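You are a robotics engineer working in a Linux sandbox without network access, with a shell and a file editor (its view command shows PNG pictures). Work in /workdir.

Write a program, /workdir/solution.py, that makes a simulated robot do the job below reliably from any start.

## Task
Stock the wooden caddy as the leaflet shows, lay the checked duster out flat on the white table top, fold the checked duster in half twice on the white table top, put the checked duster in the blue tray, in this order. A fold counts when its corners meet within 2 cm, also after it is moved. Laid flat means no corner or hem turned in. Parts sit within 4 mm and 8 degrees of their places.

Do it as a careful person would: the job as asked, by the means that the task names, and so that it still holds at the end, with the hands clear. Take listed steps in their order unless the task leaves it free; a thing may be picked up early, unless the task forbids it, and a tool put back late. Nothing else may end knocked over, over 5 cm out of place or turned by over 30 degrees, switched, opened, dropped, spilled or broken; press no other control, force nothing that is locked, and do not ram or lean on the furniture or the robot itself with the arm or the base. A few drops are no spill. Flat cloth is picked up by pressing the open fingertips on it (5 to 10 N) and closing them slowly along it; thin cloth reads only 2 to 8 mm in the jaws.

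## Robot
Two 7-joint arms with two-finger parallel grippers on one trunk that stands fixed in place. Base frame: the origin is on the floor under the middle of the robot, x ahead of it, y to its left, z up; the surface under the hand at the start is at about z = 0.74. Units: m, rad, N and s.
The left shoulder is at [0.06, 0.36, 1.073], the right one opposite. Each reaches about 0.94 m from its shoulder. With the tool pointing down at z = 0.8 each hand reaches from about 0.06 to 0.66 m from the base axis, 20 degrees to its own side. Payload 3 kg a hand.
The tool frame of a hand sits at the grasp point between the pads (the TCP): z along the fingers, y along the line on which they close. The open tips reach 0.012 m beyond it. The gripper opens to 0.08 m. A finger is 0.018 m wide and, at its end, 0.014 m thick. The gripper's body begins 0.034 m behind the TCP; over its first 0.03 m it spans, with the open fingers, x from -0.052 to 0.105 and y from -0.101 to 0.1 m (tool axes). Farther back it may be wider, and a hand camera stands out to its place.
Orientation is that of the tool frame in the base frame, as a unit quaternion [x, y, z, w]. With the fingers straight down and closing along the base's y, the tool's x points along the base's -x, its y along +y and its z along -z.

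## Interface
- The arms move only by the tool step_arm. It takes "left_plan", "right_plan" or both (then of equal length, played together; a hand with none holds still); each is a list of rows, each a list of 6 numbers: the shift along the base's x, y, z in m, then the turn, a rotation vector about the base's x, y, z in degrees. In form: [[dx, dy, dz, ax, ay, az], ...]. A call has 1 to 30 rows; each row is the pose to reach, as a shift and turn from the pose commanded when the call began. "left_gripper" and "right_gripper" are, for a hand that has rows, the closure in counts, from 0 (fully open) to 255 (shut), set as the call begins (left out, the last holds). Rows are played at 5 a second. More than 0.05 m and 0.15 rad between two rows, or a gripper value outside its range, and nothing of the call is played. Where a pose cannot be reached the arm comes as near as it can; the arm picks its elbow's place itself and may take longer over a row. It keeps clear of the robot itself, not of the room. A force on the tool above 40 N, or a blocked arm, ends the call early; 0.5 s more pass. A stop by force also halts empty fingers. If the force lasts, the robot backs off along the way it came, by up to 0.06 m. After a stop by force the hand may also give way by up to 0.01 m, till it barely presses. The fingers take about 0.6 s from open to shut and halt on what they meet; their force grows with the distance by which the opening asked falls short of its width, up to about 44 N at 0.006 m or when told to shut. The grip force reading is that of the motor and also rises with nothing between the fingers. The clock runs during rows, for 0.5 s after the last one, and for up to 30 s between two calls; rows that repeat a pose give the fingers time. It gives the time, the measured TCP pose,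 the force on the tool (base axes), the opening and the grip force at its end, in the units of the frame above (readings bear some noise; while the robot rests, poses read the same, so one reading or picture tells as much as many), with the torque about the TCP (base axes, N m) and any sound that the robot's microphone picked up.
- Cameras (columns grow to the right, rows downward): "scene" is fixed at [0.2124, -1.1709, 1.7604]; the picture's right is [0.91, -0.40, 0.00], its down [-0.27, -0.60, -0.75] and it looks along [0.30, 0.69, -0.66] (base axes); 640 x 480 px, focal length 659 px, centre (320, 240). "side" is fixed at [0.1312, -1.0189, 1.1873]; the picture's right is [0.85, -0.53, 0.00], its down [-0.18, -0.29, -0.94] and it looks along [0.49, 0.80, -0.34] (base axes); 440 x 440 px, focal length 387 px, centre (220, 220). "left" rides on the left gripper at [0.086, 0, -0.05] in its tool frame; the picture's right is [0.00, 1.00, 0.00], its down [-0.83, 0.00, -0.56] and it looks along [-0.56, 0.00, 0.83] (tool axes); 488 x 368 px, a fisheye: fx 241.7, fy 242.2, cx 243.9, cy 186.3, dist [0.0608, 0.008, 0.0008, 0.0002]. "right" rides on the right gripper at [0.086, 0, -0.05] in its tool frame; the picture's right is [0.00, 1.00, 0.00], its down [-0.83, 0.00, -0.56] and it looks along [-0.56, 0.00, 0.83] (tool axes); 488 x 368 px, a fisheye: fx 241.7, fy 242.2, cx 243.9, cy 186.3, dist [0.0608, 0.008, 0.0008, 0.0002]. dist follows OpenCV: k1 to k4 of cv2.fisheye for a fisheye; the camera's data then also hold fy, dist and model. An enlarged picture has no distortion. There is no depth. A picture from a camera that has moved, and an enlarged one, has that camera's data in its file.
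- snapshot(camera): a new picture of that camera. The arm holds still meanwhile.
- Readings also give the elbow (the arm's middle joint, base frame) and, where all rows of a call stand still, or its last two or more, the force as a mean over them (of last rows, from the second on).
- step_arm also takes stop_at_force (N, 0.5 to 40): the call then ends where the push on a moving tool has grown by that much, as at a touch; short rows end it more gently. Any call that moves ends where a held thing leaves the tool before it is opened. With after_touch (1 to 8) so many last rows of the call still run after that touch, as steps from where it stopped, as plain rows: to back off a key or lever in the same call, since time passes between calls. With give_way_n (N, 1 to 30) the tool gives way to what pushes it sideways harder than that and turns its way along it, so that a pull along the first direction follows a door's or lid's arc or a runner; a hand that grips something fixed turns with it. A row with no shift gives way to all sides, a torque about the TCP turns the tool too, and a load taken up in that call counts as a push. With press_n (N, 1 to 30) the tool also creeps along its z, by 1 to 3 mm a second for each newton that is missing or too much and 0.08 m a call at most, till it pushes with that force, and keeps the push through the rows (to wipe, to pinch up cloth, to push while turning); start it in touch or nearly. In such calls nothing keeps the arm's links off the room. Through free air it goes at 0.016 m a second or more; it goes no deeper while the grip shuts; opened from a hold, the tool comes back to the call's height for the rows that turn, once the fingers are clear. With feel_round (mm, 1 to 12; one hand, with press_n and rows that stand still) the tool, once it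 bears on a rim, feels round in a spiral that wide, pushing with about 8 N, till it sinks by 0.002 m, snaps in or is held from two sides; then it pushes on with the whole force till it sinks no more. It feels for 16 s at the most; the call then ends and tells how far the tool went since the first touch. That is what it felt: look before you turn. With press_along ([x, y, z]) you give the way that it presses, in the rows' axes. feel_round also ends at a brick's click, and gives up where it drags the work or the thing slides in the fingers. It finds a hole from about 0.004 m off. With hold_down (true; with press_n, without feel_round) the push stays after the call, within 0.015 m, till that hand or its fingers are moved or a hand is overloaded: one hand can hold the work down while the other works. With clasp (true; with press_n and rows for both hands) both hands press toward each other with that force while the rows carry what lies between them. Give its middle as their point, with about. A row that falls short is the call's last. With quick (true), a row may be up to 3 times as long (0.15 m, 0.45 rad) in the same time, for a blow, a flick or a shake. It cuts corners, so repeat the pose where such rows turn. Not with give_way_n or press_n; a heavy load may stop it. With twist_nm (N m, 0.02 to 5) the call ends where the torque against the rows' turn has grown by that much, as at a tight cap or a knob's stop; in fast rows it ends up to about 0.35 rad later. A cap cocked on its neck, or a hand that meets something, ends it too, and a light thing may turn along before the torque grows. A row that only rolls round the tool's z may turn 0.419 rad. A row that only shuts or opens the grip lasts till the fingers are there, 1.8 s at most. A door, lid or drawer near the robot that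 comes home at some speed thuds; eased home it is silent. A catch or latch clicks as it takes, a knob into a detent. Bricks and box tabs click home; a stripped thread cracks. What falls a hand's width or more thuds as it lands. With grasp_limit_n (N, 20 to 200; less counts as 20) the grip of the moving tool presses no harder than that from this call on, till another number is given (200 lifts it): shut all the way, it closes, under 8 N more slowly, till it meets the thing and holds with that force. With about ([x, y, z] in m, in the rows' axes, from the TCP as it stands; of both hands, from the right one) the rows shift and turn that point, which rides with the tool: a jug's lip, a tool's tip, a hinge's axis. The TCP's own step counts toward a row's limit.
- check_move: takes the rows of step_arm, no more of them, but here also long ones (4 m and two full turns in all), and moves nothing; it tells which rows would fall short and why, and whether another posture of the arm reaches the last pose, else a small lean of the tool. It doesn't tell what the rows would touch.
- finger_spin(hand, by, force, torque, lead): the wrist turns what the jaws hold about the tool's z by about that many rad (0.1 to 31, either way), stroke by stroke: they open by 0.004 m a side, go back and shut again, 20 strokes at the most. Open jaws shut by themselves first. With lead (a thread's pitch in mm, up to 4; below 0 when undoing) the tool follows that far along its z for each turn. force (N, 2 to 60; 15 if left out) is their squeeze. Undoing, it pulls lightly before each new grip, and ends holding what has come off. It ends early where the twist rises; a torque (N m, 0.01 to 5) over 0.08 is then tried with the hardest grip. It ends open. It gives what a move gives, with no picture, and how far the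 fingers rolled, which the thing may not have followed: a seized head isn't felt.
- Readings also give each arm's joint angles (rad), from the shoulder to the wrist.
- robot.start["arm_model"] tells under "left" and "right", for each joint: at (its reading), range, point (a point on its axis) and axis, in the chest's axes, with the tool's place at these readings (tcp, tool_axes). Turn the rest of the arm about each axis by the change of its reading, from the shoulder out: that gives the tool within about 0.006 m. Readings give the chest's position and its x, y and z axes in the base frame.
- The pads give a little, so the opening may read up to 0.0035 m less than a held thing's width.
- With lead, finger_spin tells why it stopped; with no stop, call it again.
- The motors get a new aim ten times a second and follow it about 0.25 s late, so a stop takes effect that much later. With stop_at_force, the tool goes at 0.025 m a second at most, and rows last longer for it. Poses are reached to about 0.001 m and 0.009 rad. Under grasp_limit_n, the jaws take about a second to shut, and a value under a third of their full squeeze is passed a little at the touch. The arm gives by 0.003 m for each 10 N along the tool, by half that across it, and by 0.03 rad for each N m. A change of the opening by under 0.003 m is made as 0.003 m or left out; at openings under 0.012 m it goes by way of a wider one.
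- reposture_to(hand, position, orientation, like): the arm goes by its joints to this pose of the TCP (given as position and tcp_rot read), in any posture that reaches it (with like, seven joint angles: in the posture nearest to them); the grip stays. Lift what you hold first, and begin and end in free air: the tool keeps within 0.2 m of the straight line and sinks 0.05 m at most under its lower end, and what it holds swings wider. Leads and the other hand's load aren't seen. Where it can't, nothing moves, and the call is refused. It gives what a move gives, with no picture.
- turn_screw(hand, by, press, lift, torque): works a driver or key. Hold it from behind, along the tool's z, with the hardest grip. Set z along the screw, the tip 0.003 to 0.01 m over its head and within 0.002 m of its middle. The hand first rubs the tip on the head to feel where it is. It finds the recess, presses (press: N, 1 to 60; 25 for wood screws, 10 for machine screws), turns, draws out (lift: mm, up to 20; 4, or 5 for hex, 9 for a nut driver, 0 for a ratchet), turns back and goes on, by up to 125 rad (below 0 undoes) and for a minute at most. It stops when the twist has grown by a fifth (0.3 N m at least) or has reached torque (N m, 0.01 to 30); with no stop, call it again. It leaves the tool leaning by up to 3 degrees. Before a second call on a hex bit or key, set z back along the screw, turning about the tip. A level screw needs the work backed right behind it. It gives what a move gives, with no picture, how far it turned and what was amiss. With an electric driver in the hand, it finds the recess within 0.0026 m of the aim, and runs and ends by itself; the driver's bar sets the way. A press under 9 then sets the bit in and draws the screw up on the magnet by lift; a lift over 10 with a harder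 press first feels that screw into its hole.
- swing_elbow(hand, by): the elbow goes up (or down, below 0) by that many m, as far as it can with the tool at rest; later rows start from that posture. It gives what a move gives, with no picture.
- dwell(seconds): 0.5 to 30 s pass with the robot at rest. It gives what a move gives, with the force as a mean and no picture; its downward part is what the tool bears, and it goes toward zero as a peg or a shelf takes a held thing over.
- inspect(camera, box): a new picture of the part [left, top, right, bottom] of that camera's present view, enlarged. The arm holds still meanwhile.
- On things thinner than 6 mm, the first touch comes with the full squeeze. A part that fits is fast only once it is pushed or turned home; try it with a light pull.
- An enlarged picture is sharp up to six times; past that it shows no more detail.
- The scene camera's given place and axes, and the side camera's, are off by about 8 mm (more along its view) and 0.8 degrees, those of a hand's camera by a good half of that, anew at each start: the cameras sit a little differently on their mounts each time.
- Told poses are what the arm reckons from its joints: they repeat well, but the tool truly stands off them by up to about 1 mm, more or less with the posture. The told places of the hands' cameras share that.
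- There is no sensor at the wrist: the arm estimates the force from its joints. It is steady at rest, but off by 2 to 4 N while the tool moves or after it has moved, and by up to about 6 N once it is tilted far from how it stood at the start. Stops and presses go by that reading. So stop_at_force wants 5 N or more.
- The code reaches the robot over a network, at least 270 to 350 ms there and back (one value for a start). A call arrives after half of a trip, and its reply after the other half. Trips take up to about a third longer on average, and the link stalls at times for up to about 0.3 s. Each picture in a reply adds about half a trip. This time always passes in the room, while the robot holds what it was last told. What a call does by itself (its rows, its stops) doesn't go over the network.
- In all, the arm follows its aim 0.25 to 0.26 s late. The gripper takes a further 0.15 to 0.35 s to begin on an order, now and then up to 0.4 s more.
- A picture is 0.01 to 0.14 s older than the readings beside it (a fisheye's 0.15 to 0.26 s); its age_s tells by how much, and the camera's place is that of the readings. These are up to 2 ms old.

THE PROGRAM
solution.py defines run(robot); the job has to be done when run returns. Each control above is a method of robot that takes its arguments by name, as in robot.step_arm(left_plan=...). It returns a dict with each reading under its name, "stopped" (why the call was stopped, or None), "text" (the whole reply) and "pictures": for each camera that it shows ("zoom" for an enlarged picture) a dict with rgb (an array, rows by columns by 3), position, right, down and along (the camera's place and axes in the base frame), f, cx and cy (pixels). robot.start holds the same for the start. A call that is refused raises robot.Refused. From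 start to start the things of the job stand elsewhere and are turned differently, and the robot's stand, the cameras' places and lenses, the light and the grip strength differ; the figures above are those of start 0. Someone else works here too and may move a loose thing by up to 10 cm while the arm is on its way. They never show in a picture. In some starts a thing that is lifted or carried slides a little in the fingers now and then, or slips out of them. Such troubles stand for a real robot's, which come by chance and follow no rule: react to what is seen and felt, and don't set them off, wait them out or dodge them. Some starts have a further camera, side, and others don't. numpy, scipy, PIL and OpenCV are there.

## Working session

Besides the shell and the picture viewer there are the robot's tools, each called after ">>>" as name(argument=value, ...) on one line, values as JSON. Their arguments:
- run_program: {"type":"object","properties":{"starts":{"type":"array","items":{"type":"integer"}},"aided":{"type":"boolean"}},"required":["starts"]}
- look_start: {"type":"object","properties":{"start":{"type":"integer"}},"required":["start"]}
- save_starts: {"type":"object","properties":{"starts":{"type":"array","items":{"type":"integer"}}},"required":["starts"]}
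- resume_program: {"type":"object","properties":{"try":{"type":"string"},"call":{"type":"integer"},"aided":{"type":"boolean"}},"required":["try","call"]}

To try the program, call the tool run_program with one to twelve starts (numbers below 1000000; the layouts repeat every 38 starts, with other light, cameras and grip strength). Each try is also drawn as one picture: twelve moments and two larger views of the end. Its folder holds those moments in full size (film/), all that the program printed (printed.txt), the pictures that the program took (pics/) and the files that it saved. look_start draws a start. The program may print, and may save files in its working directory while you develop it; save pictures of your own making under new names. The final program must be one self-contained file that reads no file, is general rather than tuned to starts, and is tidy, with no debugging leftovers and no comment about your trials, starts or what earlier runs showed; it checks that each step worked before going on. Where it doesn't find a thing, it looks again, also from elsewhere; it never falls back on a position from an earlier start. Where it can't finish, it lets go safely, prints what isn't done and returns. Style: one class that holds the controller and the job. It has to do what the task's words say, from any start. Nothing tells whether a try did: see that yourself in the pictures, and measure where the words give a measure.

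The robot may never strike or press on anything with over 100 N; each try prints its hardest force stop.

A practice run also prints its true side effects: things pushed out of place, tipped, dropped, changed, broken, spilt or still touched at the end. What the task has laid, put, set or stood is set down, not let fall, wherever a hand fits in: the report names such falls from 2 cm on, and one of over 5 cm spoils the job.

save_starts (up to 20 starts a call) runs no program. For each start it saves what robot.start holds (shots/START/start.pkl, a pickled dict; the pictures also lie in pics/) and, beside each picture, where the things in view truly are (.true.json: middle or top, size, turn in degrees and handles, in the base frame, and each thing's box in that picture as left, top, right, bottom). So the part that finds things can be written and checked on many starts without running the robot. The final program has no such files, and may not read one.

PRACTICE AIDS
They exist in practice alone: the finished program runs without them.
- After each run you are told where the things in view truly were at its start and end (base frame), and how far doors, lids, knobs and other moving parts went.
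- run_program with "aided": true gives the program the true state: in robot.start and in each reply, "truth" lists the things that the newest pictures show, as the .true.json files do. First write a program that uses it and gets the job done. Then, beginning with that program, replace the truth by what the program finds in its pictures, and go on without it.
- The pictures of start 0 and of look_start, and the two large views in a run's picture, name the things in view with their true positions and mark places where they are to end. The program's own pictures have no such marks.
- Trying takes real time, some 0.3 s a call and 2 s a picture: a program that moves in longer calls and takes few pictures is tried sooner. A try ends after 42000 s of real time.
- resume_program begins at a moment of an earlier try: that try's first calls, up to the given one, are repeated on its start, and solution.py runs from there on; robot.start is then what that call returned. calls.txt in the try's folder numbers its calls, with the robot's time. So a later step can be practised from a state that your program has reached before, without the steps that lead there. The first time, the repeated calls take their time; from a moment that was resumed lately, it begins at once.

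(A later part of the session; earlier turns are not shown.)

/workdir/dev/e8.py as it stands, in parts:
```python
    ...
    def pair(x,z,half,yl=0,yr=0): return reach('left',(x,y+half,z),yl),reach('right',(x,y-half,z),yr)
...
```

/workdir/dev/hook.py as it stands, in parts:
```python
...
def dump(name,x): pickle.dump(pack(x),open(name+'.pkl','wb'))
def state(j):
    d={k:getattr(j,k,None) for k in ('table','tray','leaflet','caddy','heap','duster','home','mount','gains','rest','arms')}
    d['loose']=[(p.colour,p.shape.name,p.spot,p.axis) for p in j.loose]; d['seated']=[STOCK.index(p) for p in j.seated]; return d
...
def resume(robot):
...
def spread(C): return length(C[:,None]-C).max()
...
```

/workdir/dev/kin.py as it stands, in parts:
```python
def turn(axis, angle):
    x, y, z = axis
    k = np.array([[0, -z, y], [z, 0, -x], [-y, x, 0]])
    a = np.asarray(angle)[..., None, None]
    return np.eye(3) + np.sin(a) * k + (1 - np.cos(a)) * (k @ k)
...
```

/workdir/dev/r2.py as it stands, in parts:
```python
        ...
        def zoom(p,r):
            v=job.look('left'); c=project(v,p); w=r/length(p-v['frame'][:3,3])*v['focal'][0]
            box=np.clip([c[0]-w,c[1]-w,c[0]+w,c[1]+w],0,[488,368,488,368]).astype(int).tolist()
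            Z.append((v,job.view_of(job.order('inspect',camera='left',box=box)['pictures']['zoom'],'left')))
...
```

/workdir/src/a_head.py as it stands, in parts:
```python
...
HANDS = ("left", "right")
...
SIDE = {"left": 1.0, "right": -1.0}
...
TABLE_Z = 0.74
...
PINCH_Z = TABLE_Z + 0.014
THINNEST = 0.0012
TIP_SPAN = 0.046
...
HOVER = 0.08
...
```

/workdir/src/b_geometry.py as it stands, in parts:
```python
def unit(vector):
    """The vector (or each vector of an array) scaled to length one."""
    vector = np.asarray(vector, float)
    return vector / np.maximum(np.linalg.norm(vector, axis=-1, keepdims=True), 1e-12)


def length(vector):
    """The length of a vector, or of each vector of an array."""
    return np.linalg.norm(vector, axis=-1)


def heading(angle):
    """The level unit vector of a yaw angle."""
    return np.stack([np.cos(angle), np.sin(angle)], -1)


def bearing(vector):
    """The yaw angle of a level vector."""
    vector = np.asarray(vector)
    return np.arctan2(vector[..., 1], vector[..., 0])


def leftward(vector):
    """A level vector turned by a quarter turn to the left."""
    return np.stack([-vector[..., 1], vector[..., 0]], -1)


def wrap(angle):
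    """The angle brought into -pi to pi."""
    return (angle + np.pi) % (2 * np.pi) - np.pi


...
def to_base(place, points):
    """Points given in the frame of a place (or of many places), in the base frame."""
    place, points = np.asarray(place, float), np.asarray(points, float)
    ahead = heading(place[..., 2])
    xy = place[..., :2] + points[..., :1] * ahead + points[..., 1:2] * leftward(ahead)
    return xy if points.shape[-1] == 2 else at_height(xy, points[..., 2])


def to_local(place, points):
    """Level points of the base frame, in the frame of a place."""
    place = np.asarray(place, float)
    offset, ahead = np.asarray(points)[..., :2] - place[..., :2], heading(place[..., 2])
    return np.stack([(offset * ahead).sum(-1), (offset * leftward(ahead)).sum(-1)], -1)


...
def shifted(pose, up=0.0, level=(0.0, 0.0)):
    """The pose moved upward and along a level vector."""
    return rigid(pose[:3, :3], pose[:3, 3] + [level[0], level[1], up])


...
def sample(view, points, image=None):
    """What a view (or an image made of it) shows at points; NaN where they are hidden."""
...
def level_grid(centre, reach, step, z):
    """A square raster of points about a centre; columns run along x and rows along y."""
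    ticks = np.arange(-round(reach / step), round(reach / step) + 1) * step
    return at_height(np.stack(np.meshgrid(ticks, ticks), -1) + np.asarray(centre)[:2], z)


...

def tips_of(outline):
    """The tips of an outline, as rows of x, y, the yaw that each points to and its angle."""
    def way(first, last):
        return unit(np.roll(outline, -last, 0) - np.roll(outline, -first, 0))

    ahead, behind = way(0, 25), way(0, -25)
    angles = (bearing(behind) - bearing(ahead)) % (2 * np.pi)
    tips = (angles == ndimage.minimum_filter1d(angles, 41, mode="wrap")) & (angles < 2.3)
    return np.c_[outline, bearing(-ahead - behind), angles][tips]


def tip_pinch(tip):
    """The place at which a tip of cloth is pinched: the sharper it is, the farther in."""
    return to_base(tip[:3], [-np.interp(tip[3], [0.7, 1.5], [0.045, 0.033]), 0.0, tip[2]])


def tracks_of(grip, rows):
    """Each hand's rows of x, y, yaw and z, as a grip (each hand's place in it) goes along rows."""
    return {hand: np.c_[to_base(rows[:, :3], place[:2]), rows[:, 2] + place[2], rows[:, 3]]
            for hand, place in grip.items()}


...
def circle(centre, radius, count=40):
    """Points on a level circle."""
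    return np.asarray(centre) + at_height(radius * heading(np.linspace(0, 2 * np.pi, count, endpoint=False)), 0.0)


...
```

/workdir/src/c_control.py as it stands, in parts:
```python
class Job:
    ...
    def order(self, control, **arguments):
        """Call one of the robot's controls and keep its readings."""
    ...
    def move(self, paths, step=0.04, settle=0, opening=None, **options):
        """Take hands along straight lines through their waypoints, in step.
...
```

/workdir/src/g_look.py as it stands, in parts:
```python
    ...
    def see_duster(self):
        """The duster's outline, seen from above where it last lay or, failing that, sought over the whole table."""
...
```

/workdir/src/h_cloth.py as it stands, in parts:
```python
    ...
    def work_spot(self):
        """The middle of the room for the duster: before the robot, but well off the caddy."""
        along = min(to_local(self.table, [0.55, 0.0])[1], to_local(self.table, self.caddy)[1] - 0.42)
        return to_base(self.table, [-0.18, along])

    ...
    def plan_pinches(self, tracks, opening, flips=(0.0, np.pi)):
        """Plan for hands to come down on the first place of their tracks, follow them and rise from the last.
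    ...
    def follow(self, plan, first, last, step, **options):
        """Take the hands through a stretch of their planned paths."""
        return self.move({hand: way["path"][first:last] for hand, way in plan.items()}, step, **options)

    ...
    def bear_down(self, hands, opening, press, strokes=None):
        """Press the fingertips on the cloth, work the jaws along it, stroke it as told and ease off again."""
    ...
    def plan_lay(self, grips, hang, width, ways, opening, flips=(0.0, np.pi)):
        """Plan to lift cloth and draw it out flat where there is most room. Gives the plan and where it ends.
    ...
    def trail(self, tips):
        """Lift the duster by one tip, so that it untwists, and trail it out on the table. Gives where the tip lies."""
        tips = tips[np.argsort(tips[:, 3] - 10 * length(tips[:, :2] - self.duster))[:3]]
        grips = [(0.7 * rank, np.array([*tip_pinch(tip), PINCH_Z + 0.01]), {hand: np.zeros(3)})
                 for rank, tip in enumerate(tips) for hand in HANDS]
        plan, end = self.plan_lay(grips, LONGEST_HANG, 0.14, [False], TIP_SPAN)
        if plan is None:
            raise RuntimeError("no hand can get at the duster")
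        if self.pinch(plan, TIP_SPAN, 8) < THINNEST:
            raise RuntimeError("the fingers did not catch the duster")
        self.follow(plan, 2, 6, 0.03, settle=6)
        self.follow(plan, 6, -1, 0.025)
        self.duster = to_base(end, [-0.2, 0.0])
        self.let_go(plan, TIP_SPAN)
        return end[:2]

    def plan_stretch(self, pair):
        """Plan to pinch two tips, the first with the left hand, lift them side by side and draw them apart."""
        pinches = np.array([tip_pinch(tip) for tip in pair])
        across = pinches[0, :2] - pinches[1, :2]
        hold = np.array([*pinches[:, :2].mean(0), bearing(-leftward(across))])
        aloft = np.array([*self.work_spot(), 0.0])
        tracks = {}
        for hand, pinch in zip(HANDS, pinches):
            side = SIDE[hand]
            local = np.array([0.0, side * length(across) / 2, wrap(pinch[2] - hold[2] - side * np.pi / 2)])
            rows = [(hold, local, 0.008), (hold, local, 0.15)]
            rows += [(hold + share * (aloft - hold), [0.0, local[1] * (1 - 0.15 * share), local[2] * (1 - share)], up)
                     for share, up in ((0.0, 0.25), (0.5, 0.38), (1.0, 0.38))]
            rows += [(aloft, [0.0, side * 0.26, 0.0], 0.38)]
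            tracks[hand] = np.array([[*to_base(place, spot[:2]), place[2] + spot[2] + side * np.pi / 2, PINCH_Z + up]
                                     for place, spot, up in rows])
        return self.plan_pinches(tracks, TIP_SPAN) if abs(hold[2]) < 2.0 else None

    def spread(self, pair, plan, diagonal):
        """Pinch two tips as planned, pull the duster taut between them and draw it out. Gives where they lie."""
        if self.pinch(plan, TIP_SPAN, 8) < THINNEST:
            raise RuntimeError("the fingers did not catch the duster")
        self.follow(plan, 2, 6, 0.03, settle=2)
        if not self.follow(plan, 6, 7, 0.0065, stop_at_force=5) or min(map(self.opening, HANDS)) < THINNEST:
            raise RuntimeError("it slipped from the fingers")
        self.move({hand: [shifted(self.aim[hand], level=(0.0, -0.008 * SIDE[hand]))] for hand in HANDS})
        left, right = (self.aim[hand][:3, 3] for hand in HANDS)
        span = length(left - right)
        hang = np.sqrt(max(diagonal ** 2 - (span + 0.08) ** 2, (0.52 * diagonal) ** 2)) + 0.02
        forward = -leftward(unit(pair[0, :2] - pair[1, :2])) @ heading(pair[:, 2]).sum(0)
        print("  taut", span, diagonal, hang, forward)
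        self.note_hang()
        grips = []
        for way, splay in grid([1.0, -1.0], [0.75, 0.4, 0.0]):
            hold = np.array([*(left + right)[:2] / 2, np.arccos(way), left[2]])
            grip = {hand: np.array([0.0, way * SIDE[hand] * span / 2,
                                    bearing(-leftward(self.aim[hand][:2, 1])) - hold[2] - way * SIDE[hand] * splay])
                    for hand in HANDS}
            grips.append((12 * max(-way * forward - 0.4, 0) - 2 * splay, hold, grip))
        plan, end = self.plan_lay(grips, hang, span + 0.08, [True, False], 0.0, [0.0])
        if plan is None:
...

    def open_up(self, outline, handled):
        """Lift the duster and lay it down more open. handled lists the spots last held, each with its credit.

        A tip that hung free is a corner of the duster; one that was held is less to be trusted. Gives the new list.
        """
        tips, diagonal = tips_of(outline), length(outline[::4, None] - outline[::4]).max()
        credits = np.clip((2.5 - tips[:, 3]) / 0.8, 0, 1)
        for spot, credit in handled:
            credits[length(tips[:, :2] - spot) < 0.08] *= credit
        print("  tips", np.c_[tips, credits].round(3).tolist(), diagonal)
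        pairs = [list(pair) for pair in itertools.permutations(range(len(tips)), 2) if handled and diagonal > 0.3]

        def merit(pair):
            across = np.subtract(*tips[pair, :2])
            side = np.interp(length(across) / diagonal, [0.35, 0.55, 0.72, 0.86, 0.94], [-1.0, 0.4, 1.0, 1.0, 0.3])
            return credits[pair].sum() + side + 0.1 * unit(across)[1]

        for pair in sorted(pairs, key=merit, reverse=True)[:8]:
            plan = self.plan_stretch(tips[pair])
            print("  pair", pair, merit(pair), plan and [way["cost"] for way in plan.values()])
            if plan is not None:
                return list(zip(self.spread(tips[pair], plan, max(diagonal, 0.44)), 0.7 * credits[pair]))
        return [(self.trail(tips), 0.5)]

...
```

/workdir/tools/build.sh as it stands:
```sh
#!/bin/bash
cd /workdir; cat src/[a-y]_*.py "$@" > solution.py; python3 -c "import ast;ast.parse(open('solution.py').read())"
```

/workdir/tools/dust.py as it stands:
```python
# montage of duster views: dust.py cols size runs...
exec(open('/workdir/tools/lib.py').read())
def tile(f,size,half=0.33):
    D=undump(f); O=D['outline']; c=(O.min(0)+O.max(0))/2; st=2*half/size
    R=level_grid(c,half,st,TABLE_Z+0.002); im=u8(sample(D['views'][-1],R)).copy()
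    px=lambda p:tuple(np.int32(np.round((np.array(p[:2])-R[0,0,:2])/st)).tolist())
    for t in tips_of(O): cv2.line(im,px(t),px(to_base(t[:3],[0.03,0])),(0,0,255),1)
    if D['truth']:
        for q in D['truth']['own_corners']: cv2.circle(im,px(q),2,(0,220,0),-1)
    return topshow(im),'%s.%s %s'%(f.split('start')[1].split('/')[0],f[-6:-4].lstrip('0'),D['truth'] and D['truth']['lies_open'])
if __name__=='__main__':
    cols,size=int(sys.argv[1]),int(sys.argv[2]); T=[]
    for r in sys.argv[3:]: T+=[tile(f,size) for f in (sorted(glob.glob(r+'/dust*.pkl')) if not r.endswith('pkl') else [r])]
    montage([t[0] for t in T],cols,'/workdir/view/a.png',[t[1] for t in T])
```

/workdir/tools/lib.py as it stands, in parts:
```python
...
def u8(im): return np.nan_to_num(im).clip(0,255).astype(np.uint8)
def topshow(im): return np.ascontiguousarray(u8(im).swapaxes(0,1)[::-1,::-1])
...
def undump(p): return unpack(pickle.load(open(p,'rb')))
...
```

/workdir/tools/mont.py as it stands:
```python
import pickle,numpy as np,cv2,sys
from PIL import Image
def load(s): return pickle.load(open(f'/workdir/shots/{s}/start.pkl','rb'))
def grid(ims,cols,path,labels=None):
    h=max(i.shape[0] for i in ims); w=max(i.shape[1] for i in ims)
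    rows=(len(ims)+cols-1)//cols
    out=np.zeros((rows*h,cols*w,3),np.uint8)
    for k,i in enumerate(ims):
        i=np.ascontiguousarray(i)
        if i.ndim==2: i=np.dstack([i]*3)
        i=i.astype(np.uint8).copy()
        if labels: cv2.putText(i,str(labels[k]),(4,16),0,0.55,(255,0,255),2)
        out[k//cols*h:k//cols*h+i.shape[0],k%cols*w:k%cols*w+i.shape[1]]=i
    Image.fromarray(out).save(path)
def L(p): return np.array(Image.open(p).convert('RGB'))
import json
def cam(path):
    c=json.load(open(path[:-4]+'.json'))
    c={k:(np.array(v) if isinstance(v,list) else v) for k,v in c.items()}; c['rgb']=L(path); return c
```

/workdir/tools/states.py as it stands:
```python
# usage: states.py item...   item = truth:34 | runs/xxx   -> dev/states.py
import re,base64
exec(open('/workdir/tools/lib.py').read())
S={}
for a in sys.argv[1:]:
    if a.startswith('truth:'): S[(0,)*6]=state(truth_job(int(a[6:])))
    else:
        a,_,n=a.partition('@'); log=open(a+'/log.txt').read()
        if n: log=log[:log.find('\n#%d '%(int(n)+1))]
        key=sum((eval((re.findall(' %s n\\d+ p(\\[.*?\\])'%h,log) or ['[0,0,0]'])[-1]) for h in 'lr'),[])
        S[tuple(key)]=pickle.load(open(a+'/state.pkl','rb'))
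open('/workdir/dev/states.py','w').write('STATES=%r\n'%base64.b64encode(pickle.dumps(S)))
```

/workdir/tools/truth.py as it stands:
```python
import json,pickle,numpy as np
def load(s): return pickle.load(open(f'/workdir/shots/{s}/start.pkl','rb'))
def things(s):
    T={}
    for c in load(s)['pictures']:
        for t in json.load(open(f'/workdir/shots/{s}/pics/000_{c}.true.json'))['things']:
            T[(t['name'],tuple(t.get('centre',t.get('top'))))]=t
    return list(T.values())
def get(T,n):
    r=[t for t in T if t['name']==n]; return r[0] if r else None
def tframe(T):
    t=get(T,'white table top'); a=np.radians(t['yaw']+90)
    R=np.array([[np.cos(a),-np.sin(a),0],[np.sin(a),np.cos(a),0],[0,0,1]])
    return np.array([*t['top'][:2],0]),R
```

View /workdir/view/a.png

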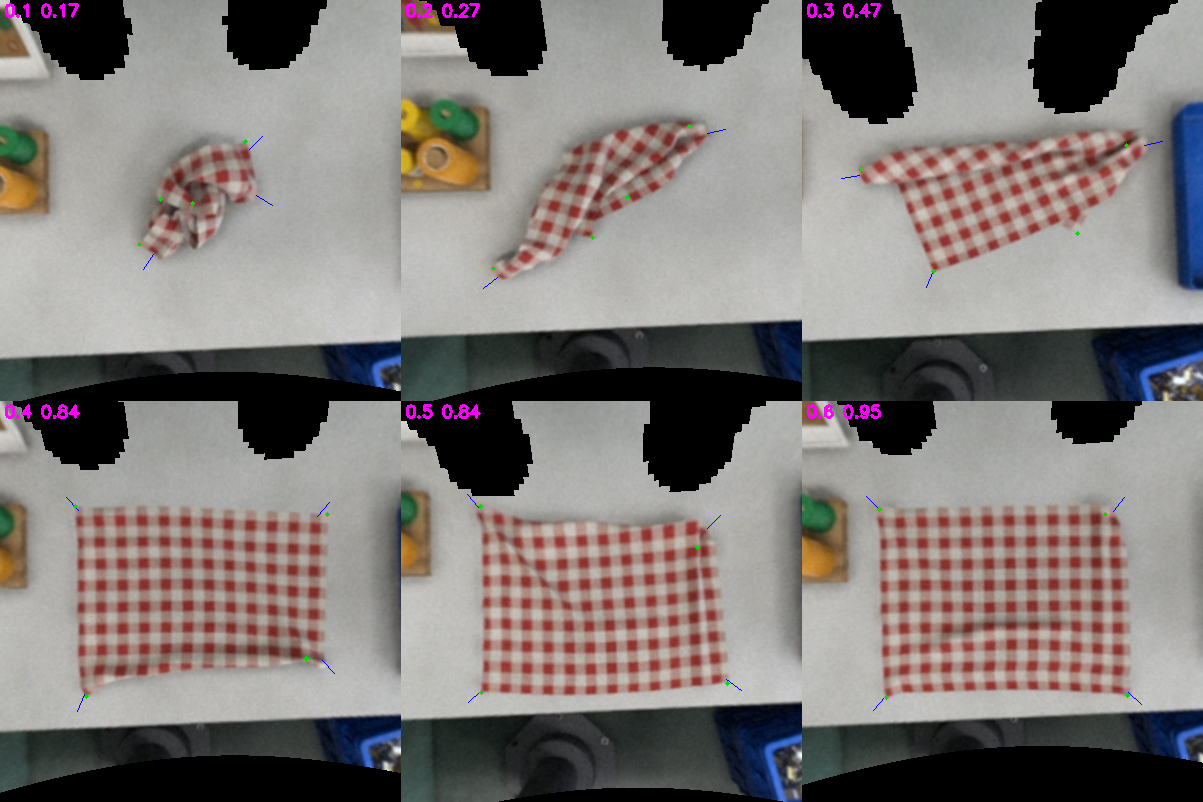

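```bash
cd /workdir && cat > /tmp/t3.py <<'E'
exec(open('/workdir/tools/lib.py').read())
ims=[]
for k in (4,5,6):
    D=undump('runs/042_start0/dust%02d.pkl'%k); print(D['call']); C=np.array(D['truth']['own_corners']); O=D['outline']
    R=level_grid(C[3,:2]+[-0.03,0.02],0.08,0.0005,TABLE_Z+0.002); p=sample(D['views'][-1],R); a=u8(p*1.2).copy()
    px=lambda p:np.int32(np.round((np.array(p)[...,:2]-R[0,0,:2])/0.0005))
    for q in O[::2]: cv2.circle(a,tuple(px(q).tolist()),0,(0,0,255),-1)
    cv2.circle(a,tuple(px(C[3]).tolist()),2,(0,255,0),-1)
    lg=np.log(p+8); w=lg[...,0]-lg[...,2]; w=cv2.GaussianBlur(np.nan_to_num(w-np.nanpercentile(w,25)),(0,0),3.0)
    ims+=[topshow(a),topshow(np.clip(64+w*1500,0,255))]
montage(ims[::2]+ims[1::2],3,'view/a.png')
E
python3 /tmp/t3.py
```

```text
65
85
104
```

View /workdir/view/a.png

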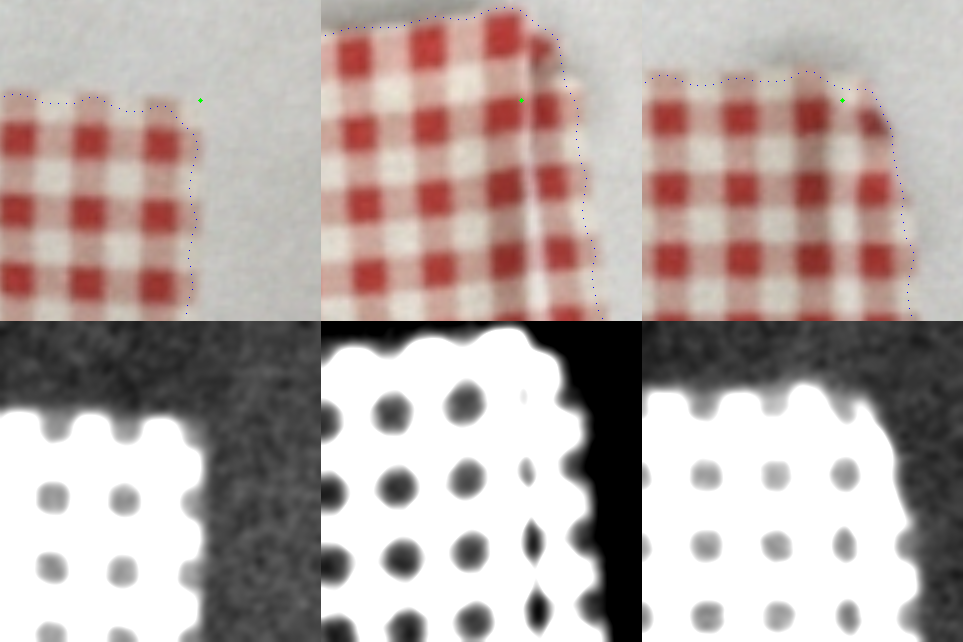

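```bash
cd /workdir && python3 - <<'E'
p='/workdir/src/b_geometry.py'; s=open(p).read()
old=s[s.index('def tips_of'):s.index('def tip_pinch')]
s=s.replace(old,'''def line_through(points):
    """The middle of points and the way, from the first toward the last, of the line that fits them best."""
    way = np.linalg.svd(points - points.mean(0), full_matrices=False)[2][0]
    return points.mean(0), way * np.sign(way @ (points[-1] - points[0]))


def crossing(first, second):
    """Where two level lines, each a point and a way, meet."""
    return first[0] + first[1] * np.linalg.lstsq(np.c_[first[1], -second[1]], second[0] - first[0], rcond=None)[0][0]


def tips_of(outline):
    """The tips of an outline, as rows of x, y, the yaw that each points to and its angle.

    A tip with square sides is taken to be where they meet, for a cream check there is not in the outline.
    """
    ahead, behind = (unit(np.roll(outline, -reach, 0) - outline) for reach in (25, -25))
    angles, tips = (bearing(behind) - bearing(ahead)) % (2 * np.pi), []
    for k in np.flatnonzero((angles == ndimage.minimum_filter1d(angles, 51, mode="wrap")) & (angles < 2.35)):
        sides = [line_through(outline[(k + way * np.arange(9, 42)) % len(outline)]) for way in (1, -1)]
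        corner, cosine = crossing(*sides), sides[0][1] @ sides[1][1]
        if abs(cosine) < 0.4 and length(corner - outline[k]) < 0.02:
            tips.append([*corner, bearing(-sides[0][1] - sides[1][1]), np.arccos(cosine)])
        else:
            tips.append([*outline[k], bearing(-ahead[k] - behind[k]), angles[k]])
    return np.reshape(tips, (-1, 4))


'''); open(p,'w').write(s)
E
cat > /tmp/t4.py <<'E'
exec(open('/workdir/tools/lib.py').read())
for k in range(3,7):
    D=undump('runs/042_start0/dust%02d.pkl'%k); C=np.array(D['truth']['own_corners'])[:,:2]; T=tips_of(D['outline'])
    print(k,[(np.round(to_local(t[:3],C[length(C-t[:2]).argmin()])*1000).tolist(),round(np.degrees(t[3]))) for t in T])
E
python3 /tmp/t4.py
cat > dev/c15.py <<'E'
def run(robot):
    job=resume(robot)
    def pics(b=[134,108,354,328]):
        for h in HANDS: job.order('inspect',camera=h,box=b)
        print('   ',job.truth['checked duster']['own_corners'])
    try:
        O,V=job.see_duster(); T=tips_of(O); T=T[np.argsort(-T[:,0])[:2]]; T=T[np.argsort(-T[:,1])]
        bd=job.bear_down
        def bear(hands,opening,press,strokes=None):
            pics(); bd(hands,opening,press); pics()
        job.bear_down=bear; job.note_hang=pics
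        job.spread(T,job.plan_stretch(T),0.5); job.see_duster()
    except Exception: traceback.print_exc(file=sys.stdout)
    dump('state',state(job))
E
python3 tools/states.py runs/042_start0@64 && tools/build.sh dev/hook.py dev/states.py dev/c15.py; sed -n 286,290p runs/042_start0/calls.txt
```

```text
3 [([-30.0, 7.0], 89), ([-4.0, -9.0], 50), ([0.0, -1.0], 97)]
4 [([6.0, 4.0], 94), ([5.0, -7.0], 89), ([0.0, 9.0], 74), ([-20.0, -15.0], 95)]
5 [([-48.0, -15.0], 93), ([-2.0, -3.0], 68), ([3.0, -0.0], 94), ([1.0, 2.0], 93)]
6 [([-22.0, 7.0], 97), ([-3.0, -5.0], 82), ([3.0, 6.0], 93), ([2.0, -1.0], 88)]
286 582.5 s step_arm
287 585.4 s reposture_to
288 588.3 s reposture_to
289 588.6 s snapshot
290 591.5 s reposture_to
```

>>> resume_program(try="042_start0", call=288, aided=true)

```text
start 0: the program ran to its end; ended at 610 s after 12 calls; force stops 0; side effects: sk cloth is still touched; picture: runs/043_start0/film.png
truly, at the start (base frame, m): wooden caddy middle [0.66, 0.216, 0.78], turned -86.0 degrees; white sleeving spool middle [0.523, 0.24, 0.762], turned -17.0 degrees; red sleeving spool middle [0.424, 0.304, 0.762], turned -158.0 degrees; yellow sleeving spool middle [0.492, 0.041, 0.762], turned -63.0 degrees; green sleeving spool middle [0.713, 0.41, 0.762], turned 6.0 degrees; blue terminal pot middle [0.446, 0.237, 0.764], turned -117.0 degrees; red terminal pot middle [0.526, 0.165, 0.764], turned -179.0 degrees; yellow terminal pot middle [0.65, 0.507, 0.764], turned 78.0 degrees; amber tape roll middle [0.53, 0.38, 0.749], turned -110.0 degrees; amber tape roll middle [0.468, 0.496, 0.749], turned 65.0 degrees; amber tape roll middle [0.574, 0.499, 0.749], turned 162.0 degrees; checked duster middle [0.627, -0.164, 0.765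], its own corners [[0.549, -0.064, 0.743], [0.617, -0.151, 0.741], [0.72, -0.239, 0.741], [0.623, -0.098, 0.775]], 17% lying open; white table top top [0.723, -0.097, 0.74], turned -88.0 degrees; tray top [0.619, -0.489, 0.744], turned -104.0 degrees; blue tray middle [0.619, -0.489, 0.757], turned -104.0 degrees; caddy leaflet middle [0.916, 0.292, 0.873], turned -89.0 degrees
truly, at the end (base frame, m): wooden caddy middle [0.664, 0.212, 0.78], turned -89.0 degrees; white sleeving spool middle [0.699, 0.304, 0.78], turned -11.0 degrees; red sleeving spool middle [0.699, 0.243, 0.78], turned -161.0 degrees; yellow sleeving spool middle [0.7, 0.181, 0.78], turned -67.0 degrees; green sleeving spool middle [0.7, 0.12, 0.78], turned -27.0 degrees; blue terminal pot middle [0.636, 0.306, 0.77], turned -95.0 degrees; red terminal pot middle [0.636, 0.248, 0.77], turned 171.0 degrees; yellow terminal pot middle [0.636, 0.193, 0.77], turned -13.0 degrees; amber tape roll middle [0.634, 0.123, 0.767], turned -139.0 degrees; amber tape roll middle [0.634, 0.124, 0.786], turned 20.0 degrees; amber tape roll middle [0.635, 0.124, 0.805], turned 122.0 degrees; checked duster middle [0.588, -0.202, 0.744], its own corners [[0.732, -0.004, 0.752], [0.436, -0.003, 0.741], [0.494, -0.381, 0.763], [0.739, -0.4, 0.741]], 82% lying open; white table top top [0.723, -0.097, 0.74], turned -88.0 degrees; tray top [0.596, -0.644, 0.744], turned -88.0 degrees; blue tray middle [0.596, -0.644, 0.757], turned -88.0 degrees; caddy leaflet middle [0.916, 0.292, 0.873], turned -89.0 degrees
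```

```bash
cd /workdir; r=$(ls -d runs/* | tail -1); echo $r; grep -v "insp\|MOVED" $r/log.txt | sed 's/np.float64//g;s/np.int64//g' | cut -c1-170; python3 - <<E
exec(open('tools/dust.py').read().split("if __name")[0])
F=sorted(glob.glob('$r/pics/*zoom.png'))[-10:]; I=[cv2.resize(L(f)[::-1,::-1],(230,230),interpolation=cv2.INTER_AREA) for f in F]; T=[tile(f,230,0.25)[0] for f in sorted(glob.glob('$r/dust*'))]
montage(I[::2]+T[:1]+I[1::2]+T[1:],6,'view/a.png')
E
```

```text
runs/043_start0
#1 589.7/1 repo  r n0 p[0.566, -0.1701, 1.1265] f[1.2, -1.4, 0.2] w0.0456 dq 0.05 
#2 589.7/2 snap right  
  DUSTER 1 [[0.734, 0.006], [0.421, -0.012], [0.483, -0.375], [0.721, -0.409]] adj [314. 369. 242. 415.] 0.77 0.84
#3 592.9/3 repo  r n0 p[0.6932, -0.38, 0.842] f[-0.2, -0.7, 1.3] w0.0456 dq 0.01 
#4 596.5/5 repo  l n0 p[0.7018, -0.0175, 0.842] f[-1.4, -2.2, 1.8] w0.0456 dq 0.04 
#5 598.6/6 step  l n6 p[0.7019, -0.0171, 0.762] f[-0.7, -0.4, 0.6] w0.0456 r n6 p[0.6922, -0.3796, 0.7622] f[-0.5, -1.1, 1.1] w0.0456  
    [[0.734, 0.006, 0.741], [0.421, -0.012, 0.741], [0.483, -0.375, 0.764], [0.721, -0.409, 0.741]]
#8 601.5/11 step  l n5 p[0.7023, -0.0173, 0.7537] f[0.4, -0.8, 4.6] w0.0456 r n5 p[0.693, -0.3795, 0.7548] f[-2.3, -0.9, 9.3] w0.0456  press_n 
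#9 607.3/26 step  l n1 p[0.7034, -0.0184, 0.7536] f[-0.3, -2.7, 7.9] w0.0022 r n1 p[0.6936, -0.3786, 0.7548] f[0.3, -0.8, 7.7] w0.0  press_n 
#10 608.7/30 step  l n3 p[0.7018, -0.0165, 0.7563] f[-1.0, -0.6, -0.3] w0.0022 r n3 p[0.6921, -0.3792, 0.7597] f[-0.2, -0.8, -0.1] w0.0  
    [[0.732, -0.004, 0.752], [0.436, -0.003, 0.741], [0.494, -0.381, 0.763], [0.739, -0.4, 0.741]]
Traceback (most recent call last):
  File "solution.py", line 1932, in run
    job.spread(T,job.plan_stretch(T),0.5); job.see_duster()
    ~~~~~~~~~~^^^^^^^^^^^^^^^^^^^^^^^^^^^
  File "solution.py", line 1764, in spread
    raise RuntimeError("the fingers did not catch the duster")
RuntimeError: the fingers did not catch the duster
```

View /workdir/view/a.png

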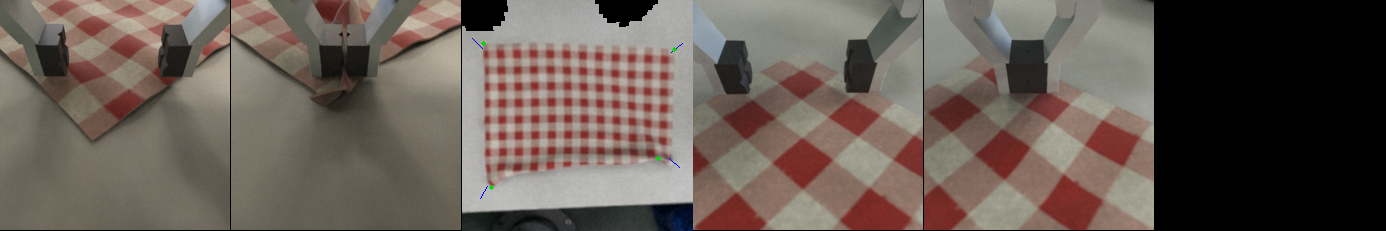

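```bash
cd /workdir && python3 - <<'E'
p='/workdir/src/b_geometry.py'; s=open(p).read()
old=s[s.index('def tip_pinch'):s.index('def tracks_of')]
s=s.replace(old,'''def tip_pinch(tip, other):
    """Where a tip of cloth is pinched to pull it away from another spot: x, y, the yaw of the pull, the hand's turn.

    A square corner whose hem runs to that spot is pinched along the hem, any other tip across itself.
    """
    off = wrap(bearing(tip[:2] - other[:2]) - tip[2])
    if abs(tip[3] - np.pi / 2) < 0.3 and 0.45 < abs(off) < 1.3:
        pull = tip[2] + np.sign(off) * tip[3] / 2
        return np.array([*to_base([*tip[:2], pull], [-0.05, -0.02 * np.sign(off)]), pull, np.pi / 2])
    return np.array([*to_base(tip[:3], [-0.046, 0.0]), tip[2], 0.0])


'''); open(p,'w').write(s)
p='/workdir/src/h_cloth.py'; s=open(p).read()
s=s.replace("np.array([*tip_pinch(tip), PINCH_Z + 0.01])","np.array([*to_base(tip[:3], [-0.04, 0.0, tip[2]]), PINCH_Z + 0.01])")
old=s[s.index('    def plan_stretch'):s.index('    def open_up')]
s=s.replace(old,'''    def plan_stretch(self, pair):
        """Plan to pinch two tips, the first with the left hand, lift them side by side and draw them apart."""
        pinches = np.array([tip_pinch(*pair), tip_pinch(*pair[::-1])])
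        across = pinches[0, :2] - pinches[1, :2]
        hold, aloft = np.array([*pinches[:, :2].mean(0), bearing(-leftward(across))]), np.array([*self.work_spot(), 0.0])
        slack = length(across) / 2 - 0.02
        tracks = {}
        for hand, pinch in zip(HANDS, pinches):
            outward = SIDE[hand] * np.pi / 2
            askew, rows = wrap(pinch[2] - hold[2] - outward), []
            for half, left_over, share, up in ((slack + 0.02, 1, 0, 0.008), (slack, 1, 0, 0.03), (slack, 0, 0, 0.25),
                                               (slack, 0, 0.5, 0.38), (slack, 0, 1, 0.38), (0.25, 0, 1, 0.38)):
                place = hold + share * (aloft - hold)
                rows.append([*to_base(place, half * heading(outward)),
                             place[2] + outward + left_over * askew + pinch[3], PINCH_Z + up])
            tracks[hand] = np.array(rows)
        return self.plan_pinches(tracks, TIP_SPAN) if abs(hold[2]) < 2.0 else None

    def spread(self, pair, plan, diagonal):
        """Pinch two tips as planned, pull the duster taut between them and draw it out. Gives where they lie."""
        if self.pinch(plan, TIP_SPAN, 8) < THINNEST:
            raise RuntimeError("the fingers did not catch the duster")
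        self.follow(plan, 2, 6, 0.03, settle=2)
        if not self.follow(plan, 6, 7, 0.0065, stop_at_force=5) or min(map(self.opening, HANDS)) < THINNEST:
            raise RuntimeError("it slipped from the fingers")
        self.move({hand: [shifted(self.aim[hand], level=(0.0, -0.006 * SIDE[hand]))] for hand in HANDS})
        left, right = (self.aim[hand][:3, 3] for hand in HANDS)
        span = length(left - right)
        hang = np.sqrt(max(diagonal ** 2 - (span + 0.1) ** 2, (0.52 * diagonal) ** 2))
        forward = -leftward(unit(pair[0, :2] - pair[1, :2])) @ heading(pair[:, 2]).sum(0)
        print("  taut", span, diagonal, hang, forward)
        self.note_hang()
        grips = []
        for way in (1.0, -1.0):
            hold = np.array([*(left + right)[:2] / 2, np.arccos(way), left[2]])
            grip = {hand: np.array([0.0, way * SIDE[hand] * span / 2, bearing(-leftward(self.aim[hand][:2, 1])) - hold[2]])
                    for hand in HANDS}
            grips.append((12 * max(-way * forward - 0.4, 0), hold, grip))
        plan, end = self.plan_lay(grips, hang, span + 0.12, [True, False], 0.0, [0.0])
        if plan is None:
            raise RuntimeError("the hands cannot lay the duster out")
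        self.follow(plan, 1, 6, 0.03, settle=3)
        self.follow(plan, 6, -1, 0.02)
        self.duster = to_base(end, [-hang / 2, 0.0])
        self.bear_down(HANDS, TIP_SPAN, 7, {hand: 0.028 * unit(self.aim[hand][:2, 3] - end[:2]) for hand in HANDS})
        self.move({hand: [shifted(self.aim[hand], HOVER)] for hand in HANDS}, 0.025)
        return [self.aim[hand][:2, 3] for hand in HANDS]

''')
open(p,'w').write(s)
E
sed -i 's/pics(); bd(hands,opening,press); pics()/pics(); bd(hands,opening,press,strokes); pics()/' dev/c15.py
cat > tools/close.sh <<'E'
cd /workdir; r=$(ls -d runs/* | tail -1); echo $r; grep -v "insp\|MOVED${1}" $r/log.txt | sed 's/np.float64//g;s/np.int64//g' | cut -c1-170; python3 - <<F
exec(open('tools/dust.py').read().split("if __name")[0])
F=sorted(glob.glob('$r/pics/*zoom.png'))[-${2:-10}:]; I=[cv2.resize(L(f)[::-1,::-1],(230,230),interpolation=cv2.INTER_AREA) for f in F]; T=[tile(f,230,0.25)[0] for f in sorted(glob.glob('$r/dust*'))]
montage(I[::2]+T[:1]+I[1::2]+T[-1:],len(I)//2+1,'view/a.png')
F
E
chmod +x tools/close.sh; tools/build.sh dev/hook.py dev/states.py dev/c15.py
```

```text
(no output)
```

>>> resume_program(try="042_start0", call=288, aided=true)

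```text
start 0: the program ran to its end; ended at 606 s after 12 calls; force stops 1, the hardest at 40 N; side effects: none; picture: runs/044_start0/film.png
truly, at the start (base frame, m): wooden caddy middle [0.66, 0.216, 0.78], turned -86.0 degrees; white sleeving spool middle [0.523, 0.24, 0.762], turned -17.0 degrees; red sleeving spool middle [0.424, 0.304, 0.762], turned -158.0 degrees; yellow sleeving spool middle [0.492, 0.041, 0.762], turned -63.0 degrees; green sleeving spool middle [0.713, 0.41, 0.762], turned 6.0 degrees; blue terminal pot middle [0.446, 0.237, 0.764], turned -117.0 degrees; red terminal pot middle [0.526, 0.165, 0.764], turned -179.0 degrees; yellow terminal pot middle [0.65, 0.507, 0.764], turned 78.0 degrees; amber tape roll middle [0.53, 0.38, 0.749], turned -110.0 degrees; amber tape roll middle [0.468, 0.496, 0.749], turned 65.0 degrees; amber tape roll middle [0.574, 0.499, 0.749], turned 162.0 degrees; checked duster middle [0.627, -0.164, 0.765], its own corners [[0.549, -0.064, 0.743], [0.617, -0.151, 0.741], [0.72, -0.239, 0.741], [0.623, -0.098, 0.775]], 17% lying open; white table top top [0.723, -0.097, 0.74], turned -88.0 degrees; tray top [0.619, -0.489, 0.744], turned -104.0 degrees; blue tray middle [0.619, -0.489, 0.757], turned -104.0 degrees; caddy leaflet middle [0.916, 0.292, 0.873], turned -89.0 degrees
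truly, at the end (base frame, m): wooden caddy middle [0.664, 0.212, 0.78], turned -89.0 degrees; white sleeving spool middle [0.699, 0.304, 0.78], turned -11.0 degrees; red sleeving spool middle [0.699, 0.243, 0.78], turned -161.0 degrees; yellow sleeving spool middle [0.7, 0.181, 0.78], turned -67.0 degrees; green sleeving spool middle [0.7, 0.12, 0.78], turned -27.0 degrees; blue terminal pot middle [0.636, 0.306, 0.77], turned -95.0 degrees; red terminal pot middle [0.636, 0.248, 0.77], turned 171.0 degrees; yellow terminal pot middle [0.636, 0.193, 0.77], turned -13.0 degrees; amber tape roll middle [0.634, 0.123, 0.767], turned -139.0 degrees; amber tape roll middle [0.634, 0.124, 0.786], turned 20.0 degrees; amber tape roll middle [0.635, 0.124, 0.805], turned 122.0 degrees; checked duster middle [0.581, -0.203, 0.743], its own corners [[0.734, 0.006, 0.741], [0.421, -0.012, 0.741], [0.483, -0.375, 0.764], [0.721, -0.409, 0.741]], 84% lying open; white table top top [0.723, -0.097, 0.74], turned -88.0 degrees; tray top [0.596, -0.644, 0.744], turned -88.0 degrees; blue tray middle [0.596, -0.644, 0.757], turned -88.0 degrees; caddy leaflet middle [0.916, 0.292, 0.873], turned -89.0 degrees
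```

```bash
/workdir/tools/close.sh
```

```text
runs/044_start0
#1 589.7/1 repo  r n0 p[0.5664, -0.1695, 1.1267] f[1.2, -1.6, 0.4] w0.0456 dq 0.05 
#2 589.7/2 snap right  
  DUSTER 1 [[0.734, 0.006], [0.421, -0.012], [0.483, -0.375], [0.721, -0.409]] adj [314. 369. 242. 415.] 0.77 0.84
#3 592.8/3 repo  r n0 p[0.7381, -0.3574, 0.842] f[-0.3, -0.8, 1.0] w0.0456 dq 0.01 
#4 596.8/5 repo  l n0 p[0.7455, -0.0425, 0.8422] f[-1.5, -1.6, 1.7] w0.0456 dq 0.02 
#5 598.8/6 step  l n6 p[0.7456, -0.0423, 0.762] f[-1.0, -1.0, 0.5] w0.0456 r n6 p[0.7379, -0.3573, 0.7618] f[-0.5, -1.0, -0.3] w0.0456  
    [[0.734, 0.006, 0.741], [0.421, -0.012, 0.741], [0.483, -0.375, 0.764], [0.721, -0.409, 0.741]]
#8 601.7/9 step  l n5 p[0.7459, -0.043, 0.7532] f[-3.3, 1.2, 8.2] w0.0456 r n5 p[0.7383, -0.3574, 0.7529] f[-2.5, -0.6, 7.2] w0.0456  press_n 
#9 603.1/10 step  l n1 p[0.7463, -0.0431, 0.7532] f[-1.8, 0.9, 0.5] w0.0 r n1 p[0.7382, -0.3567, 0.7532] f[-0.1, -1.0, 1.0] w0.0028  press_n stopped in row 1 (right hand)
#10 604.5/11 step  l n3 p[0.7462, -0.043, 0.7625] f[0.7, 0.6, -1.1] w0.0 r n3 p[0.7387, -0.3562, 0.7624] f[-1.4, -0.9, -0.6] w0.003  
    [[0.734, 0.006, 0.741], [0.421, -0.012, 0.741], [0.483, -0.375, 0.764], [0.721, -0.409, 0.741]]
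Traceback (most recent call last):
  File "solution.py", line 1937, in run
    job.spread(T,job.plan_stretch(T),0.5); job.see_duster()
    ~~~~~~~~~~^^^^^^^^^^^^^^^^^^^^^^^^^^^
  File "solution.py", line 1771, in spread
    raise RuntimeError("the fingers did not catch the duster")
RuntimeError: the fingers did not catch the duster
```

View /workdir/view/a.png

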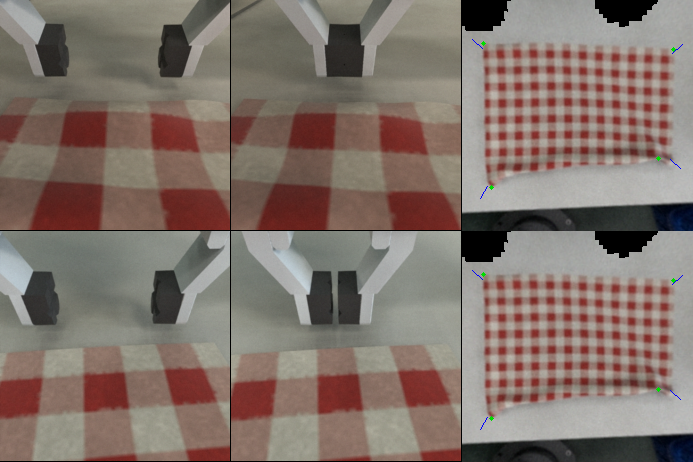

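```bash
cd /workdir && sed -i 's/\[-0.05, -0.02 \* np.sign(off)\]/[-0.05, 0.02 * np.sign(off)]/' src/b_geometry.py && tools/build.sh dev/hook.py dev/states.py dev/c15.py; grep "#9" runs/044_start0/log.txt | cut -c140-
```

```text
n stopped in row 1 (right hand): the force on the tool passed its limit at 40 N (the readings are from after the stop); the commanded pose is now the measured one
```

>>> resume_program(try="042_start0", call=288, aided=true)

```text
start 0: the program ran to its end; ended at 651 s after 32 calls; force stops 0; side effects: none; picture: runs/045_start0/film.png
truly, at the start (base frame, m): wooden caddy middle [0.66, 0.216, 0.78], turned -86.0 degrees; white sleeving spool middle [0.523, 0.24, 0.762], turned -17.0 degrees; red sleeving spool middle [0.424, 0.304, 0.762], turned -158.0 degrees; yellow sleeving spool middle [0.492, 0.041, 0.762], turned -63.0 degrees; green sleeving spool middle [0.713, 0.41, 0.762], turned 6.0 degrees; blue terminal pot middle [0.446, 0.237, 0.764], turned -117.0 degrees; red terminal pot middle [0.526, 0.165, 0.764], turned -179.0 degrees; yellow terminal pot middle [0.65, 0.507, 0.764], turned 78.0 degrees; amber tape roll middle [0.53, 0.38, 0.749], turned -110.0 degrees; amber tape roll middle [0.468, 0.496, 0.749], turned 65.0 degrees; amber tape roll middle [0.574, 0.499, 0.749], turned 162.0 degrees; checked duster middle [0.627, -0.164, 0.765], its own corners [[0.549, -0.064, 0.743], [0.617, -0.151, 0.741], [0.72, -0.239, 0.741], [0.623, -0.098, 0.775]], 17% lying open; white table top top [0.723, -0.097, 0.74], turned -88.0 degrees; tray top [0.619, -0.489, 0.744], turned -104.0 degrees; blue tray middle [0.619, -0.489, 0.757], turned -104.0 degrees; caddy leaflet middle [0.916, 0.292,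 0.873], turned -89.0 degrees
truly, at the end (base frame, m): wooden caddy middle [0.664, 0.212, 0.78], turned -89.0 degrees; white sleeving spool middle [0.699, 0.304, 0.78], turned -11.0 degrees; red sleeving spool middle [0.699, 0.243, 0.78], turned -161.0 degrees; yellow sleeving spool middle [0.7, 0.181, 0.78], turned -67.0 degrees; green sleeving spool middle [0.7, 0.12, 0.78], turned -27.0 degrees; blue terminal pot middle [0.636, 0.306, 0.77], turned -95.0 degrees; red terminal pot middle [0.636, 0.248, 0.77], turned 171.0 degrees; yellow terminal pot middle [0.636, 0.193, 0.77], turned -13.0 degrees; amber tape roll middle [0.634, 0.123, 0.767], turned -139.0 degrees; amber tape roll middle [0.634, 0.124, 0.786], turned 20.0 degrees; amber tape roll middle [0.635, 0.124, 0.805], turned 122.0 degrees; checked duster middle [0.601, -0.21, 0.742], its own corners [[0.747, -0.071, 0.741], [0.447, -0.034, 0.741], [0.456, -0.413, 0.741], [0.728, -0.4, 0.741]], 89% lying open; white table top top [0.723, -0.097, 0.74], turned -88.0 degrees; tray top [0.596, -0.644, 0.744], turned -88.0 degrees
```

```bash
/workdir/tools/close.sh '\|repo\|snap'
```

```text
runs/045_start0
  DUSTER 1 [[0.734, 0.006], [0.421, -0.012], [0.483, -0.375], [0.721, -0.409]] adj [314. 369. 242. 415.] 0.77 0.84
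#5 598.6/8 step  l n6 p[0.7065, -0.0454, 0.7624] f[-0.4, -0.1, 1.1] w0.0456 r n6 p[0.6988, -0.3527, 0.7624] f[-0.7, -1.3, 0.2] w0.0456  
    [[0.734, 0.006, 0.741], [0.421, -0.012, 0.741], [0.483, -0.375, 0.764], [0.721, -0.409, 0.741]]
#8 601.5/12 step  l n5 p[0.7072, -0.0459, 0.7534] f[-1.0, 0.3, 4.9] w0.0456 r n5 p[0.6997, -0.3531, 0.7545] f[-0.3, 0.0, 7.1] w0.0456  press_n 
#9 607.3/29 step  l n1 p[0.7065, -0.0515, 0.7536] f[0.1, -10.7, 8.1] w0.0044 r n1 p[0.7003, -0.3473, 0.7547] f[0.9, 8.3, 7.9] w0.0022  press_n 
#10 608.7/33 step  l n3 p[0.7046, -0.051, 0.7557] f[-0.9, -11.0, -0.1] w0.0044 r n3 p[0.6988, -0.3469, 0.7585] f[0.7, 9.9, -0.5] w0.0022  
    [[0.733, -0.02, 0.741], [0.424, -0.011, 0.741], [0.486, -0.378, 0.764], [0.72, -0.39, 0.741]]
#13 614.8/51 step  l n21 p[0.5498, -0.0737, 1.1332] f[-0.7, -1.2, -1.4] w0.002 r n21 p[0.5482, -0.3541, 1.1339] f[1.3, 0.1, -1.0] w0.002  
#14 616.3/55 step  l n18 p[0.5492, -0.0693, 1.1339] f[-0.8, -3.2, -0.1] w0.002 r n18 p[0.5484, -0.3583, 1.1343] f[0.4, 1.8, 0.6] w0.002  stop_at_force stopped in row 2 (l
#15 617.3/58 step  l n1 p[0.5501, -0.0749, 1.133] f[-1.1, -0.9, 0.8] w0.002 r n1 p[0.5481, -0.3536, 1.1342] f[-0.1, -2.1, -0.2] w0.002  
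  taut 0.27700144403955734 0.5 0.32843555104782507 1.3173956758109975
    [[0.581, -0.081, 1.092], [0.52, -0.022, 0.869], [0.527, -0.42, 0.878], [0.573, -0.349, 1.078]]
  lay 0.67 ['left', 'right'] [ 0.5488 -0.2138  0.      1.1339] [ 0.7293 -0.198   0.0449] True [(0), (2)]
#18 624.5/77 step  l n16 p[0.3214, -0.0771, 1.0967] f[-1.2, -1.0, 0.9] w0.002 r n16 p[0.3322, -0.355, 1.0977] f[-0.6, -1.1, -1.1] w0.002  
#19 631.3/94 step  l n30 p[0.5866, -0.0655, 0.7658] f[-1.3, -1.0, 0.5] w0.002 r n30 p[0.598, -0.3429, 0.7659] f[-0.7, -1.4, 0.3] w0.002  
#20 633.5/100 step  l n7 p[0.7242, -0.0595, 0.7661] f[-1.3, -1.3, 0.6] w0.002 r n7 p[0.7349, -0.3371, 0.7663] f[-0.5, -1.0, 0.4] w0.002  
    [[0.742, -0.083, 0.741], [0.437, -0.036, 0.741], [0.455, -0.417, 0.741], [0.708, -0.358, 0.741]]
#23 636.3/108 step  l n5 p[0.724, -0.059, 0.7578] f[0.4, -1.6, 4.9] w0.002 r n5 p[0.7351, -0.3371, 0.7566] f[-0.2, -0.2, 2.2] w0.002  press_n 
#24 638.0/112 step  l n1 p[0.7243, -0.0592, 0.7566] f[1.2, -1.7, 1.0] w0.0464 r n1 p[0.7351, -0.337, 0.7568] f[-0.2, -0.3, 1.3] w0.0456  press_n 
#25 639.6/116 step  l n4 p[0.7225, -0.0357, 0.7537] f[-0.7, -8.2, 6.4] w0.0466 r n4 p[0.7379, -0.3627, 0.7562] f[-1.2, 3.8, 7.0] w0.0458  press_n 
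#26 641.1/119 step  l n3 p[0.7229, -0.031, 0.7583] f[-0.7, -0.8, 0.6] w0.0464 r n3 p[0.7362, -0.3651, 0.7612] f[-0.7, -0.5, -0.4] w0.0456  
    [[0.744, -0.073, 0.741], [0.447, -0.034, 0.741], [0.456, -0.413, 0.741], [0.728, -0.4, 0.741]]
#29 643.8/125 step  l n4 p[0.7225, -0.0309, 0.8378] f[0.1, 0.0, 1.0] w0.0464 r n4 p[0.7359, -0.3651, 0.8412] f[-0.4, -1.1, -0.4] w0.0456  
  DUSTER 2 [[0.747, -0.071], [0.447, -0.034], [0.456, -0.413], [0.728, -0.4]] adj [302. 379. 272. 330.] 0.762 0.89
```

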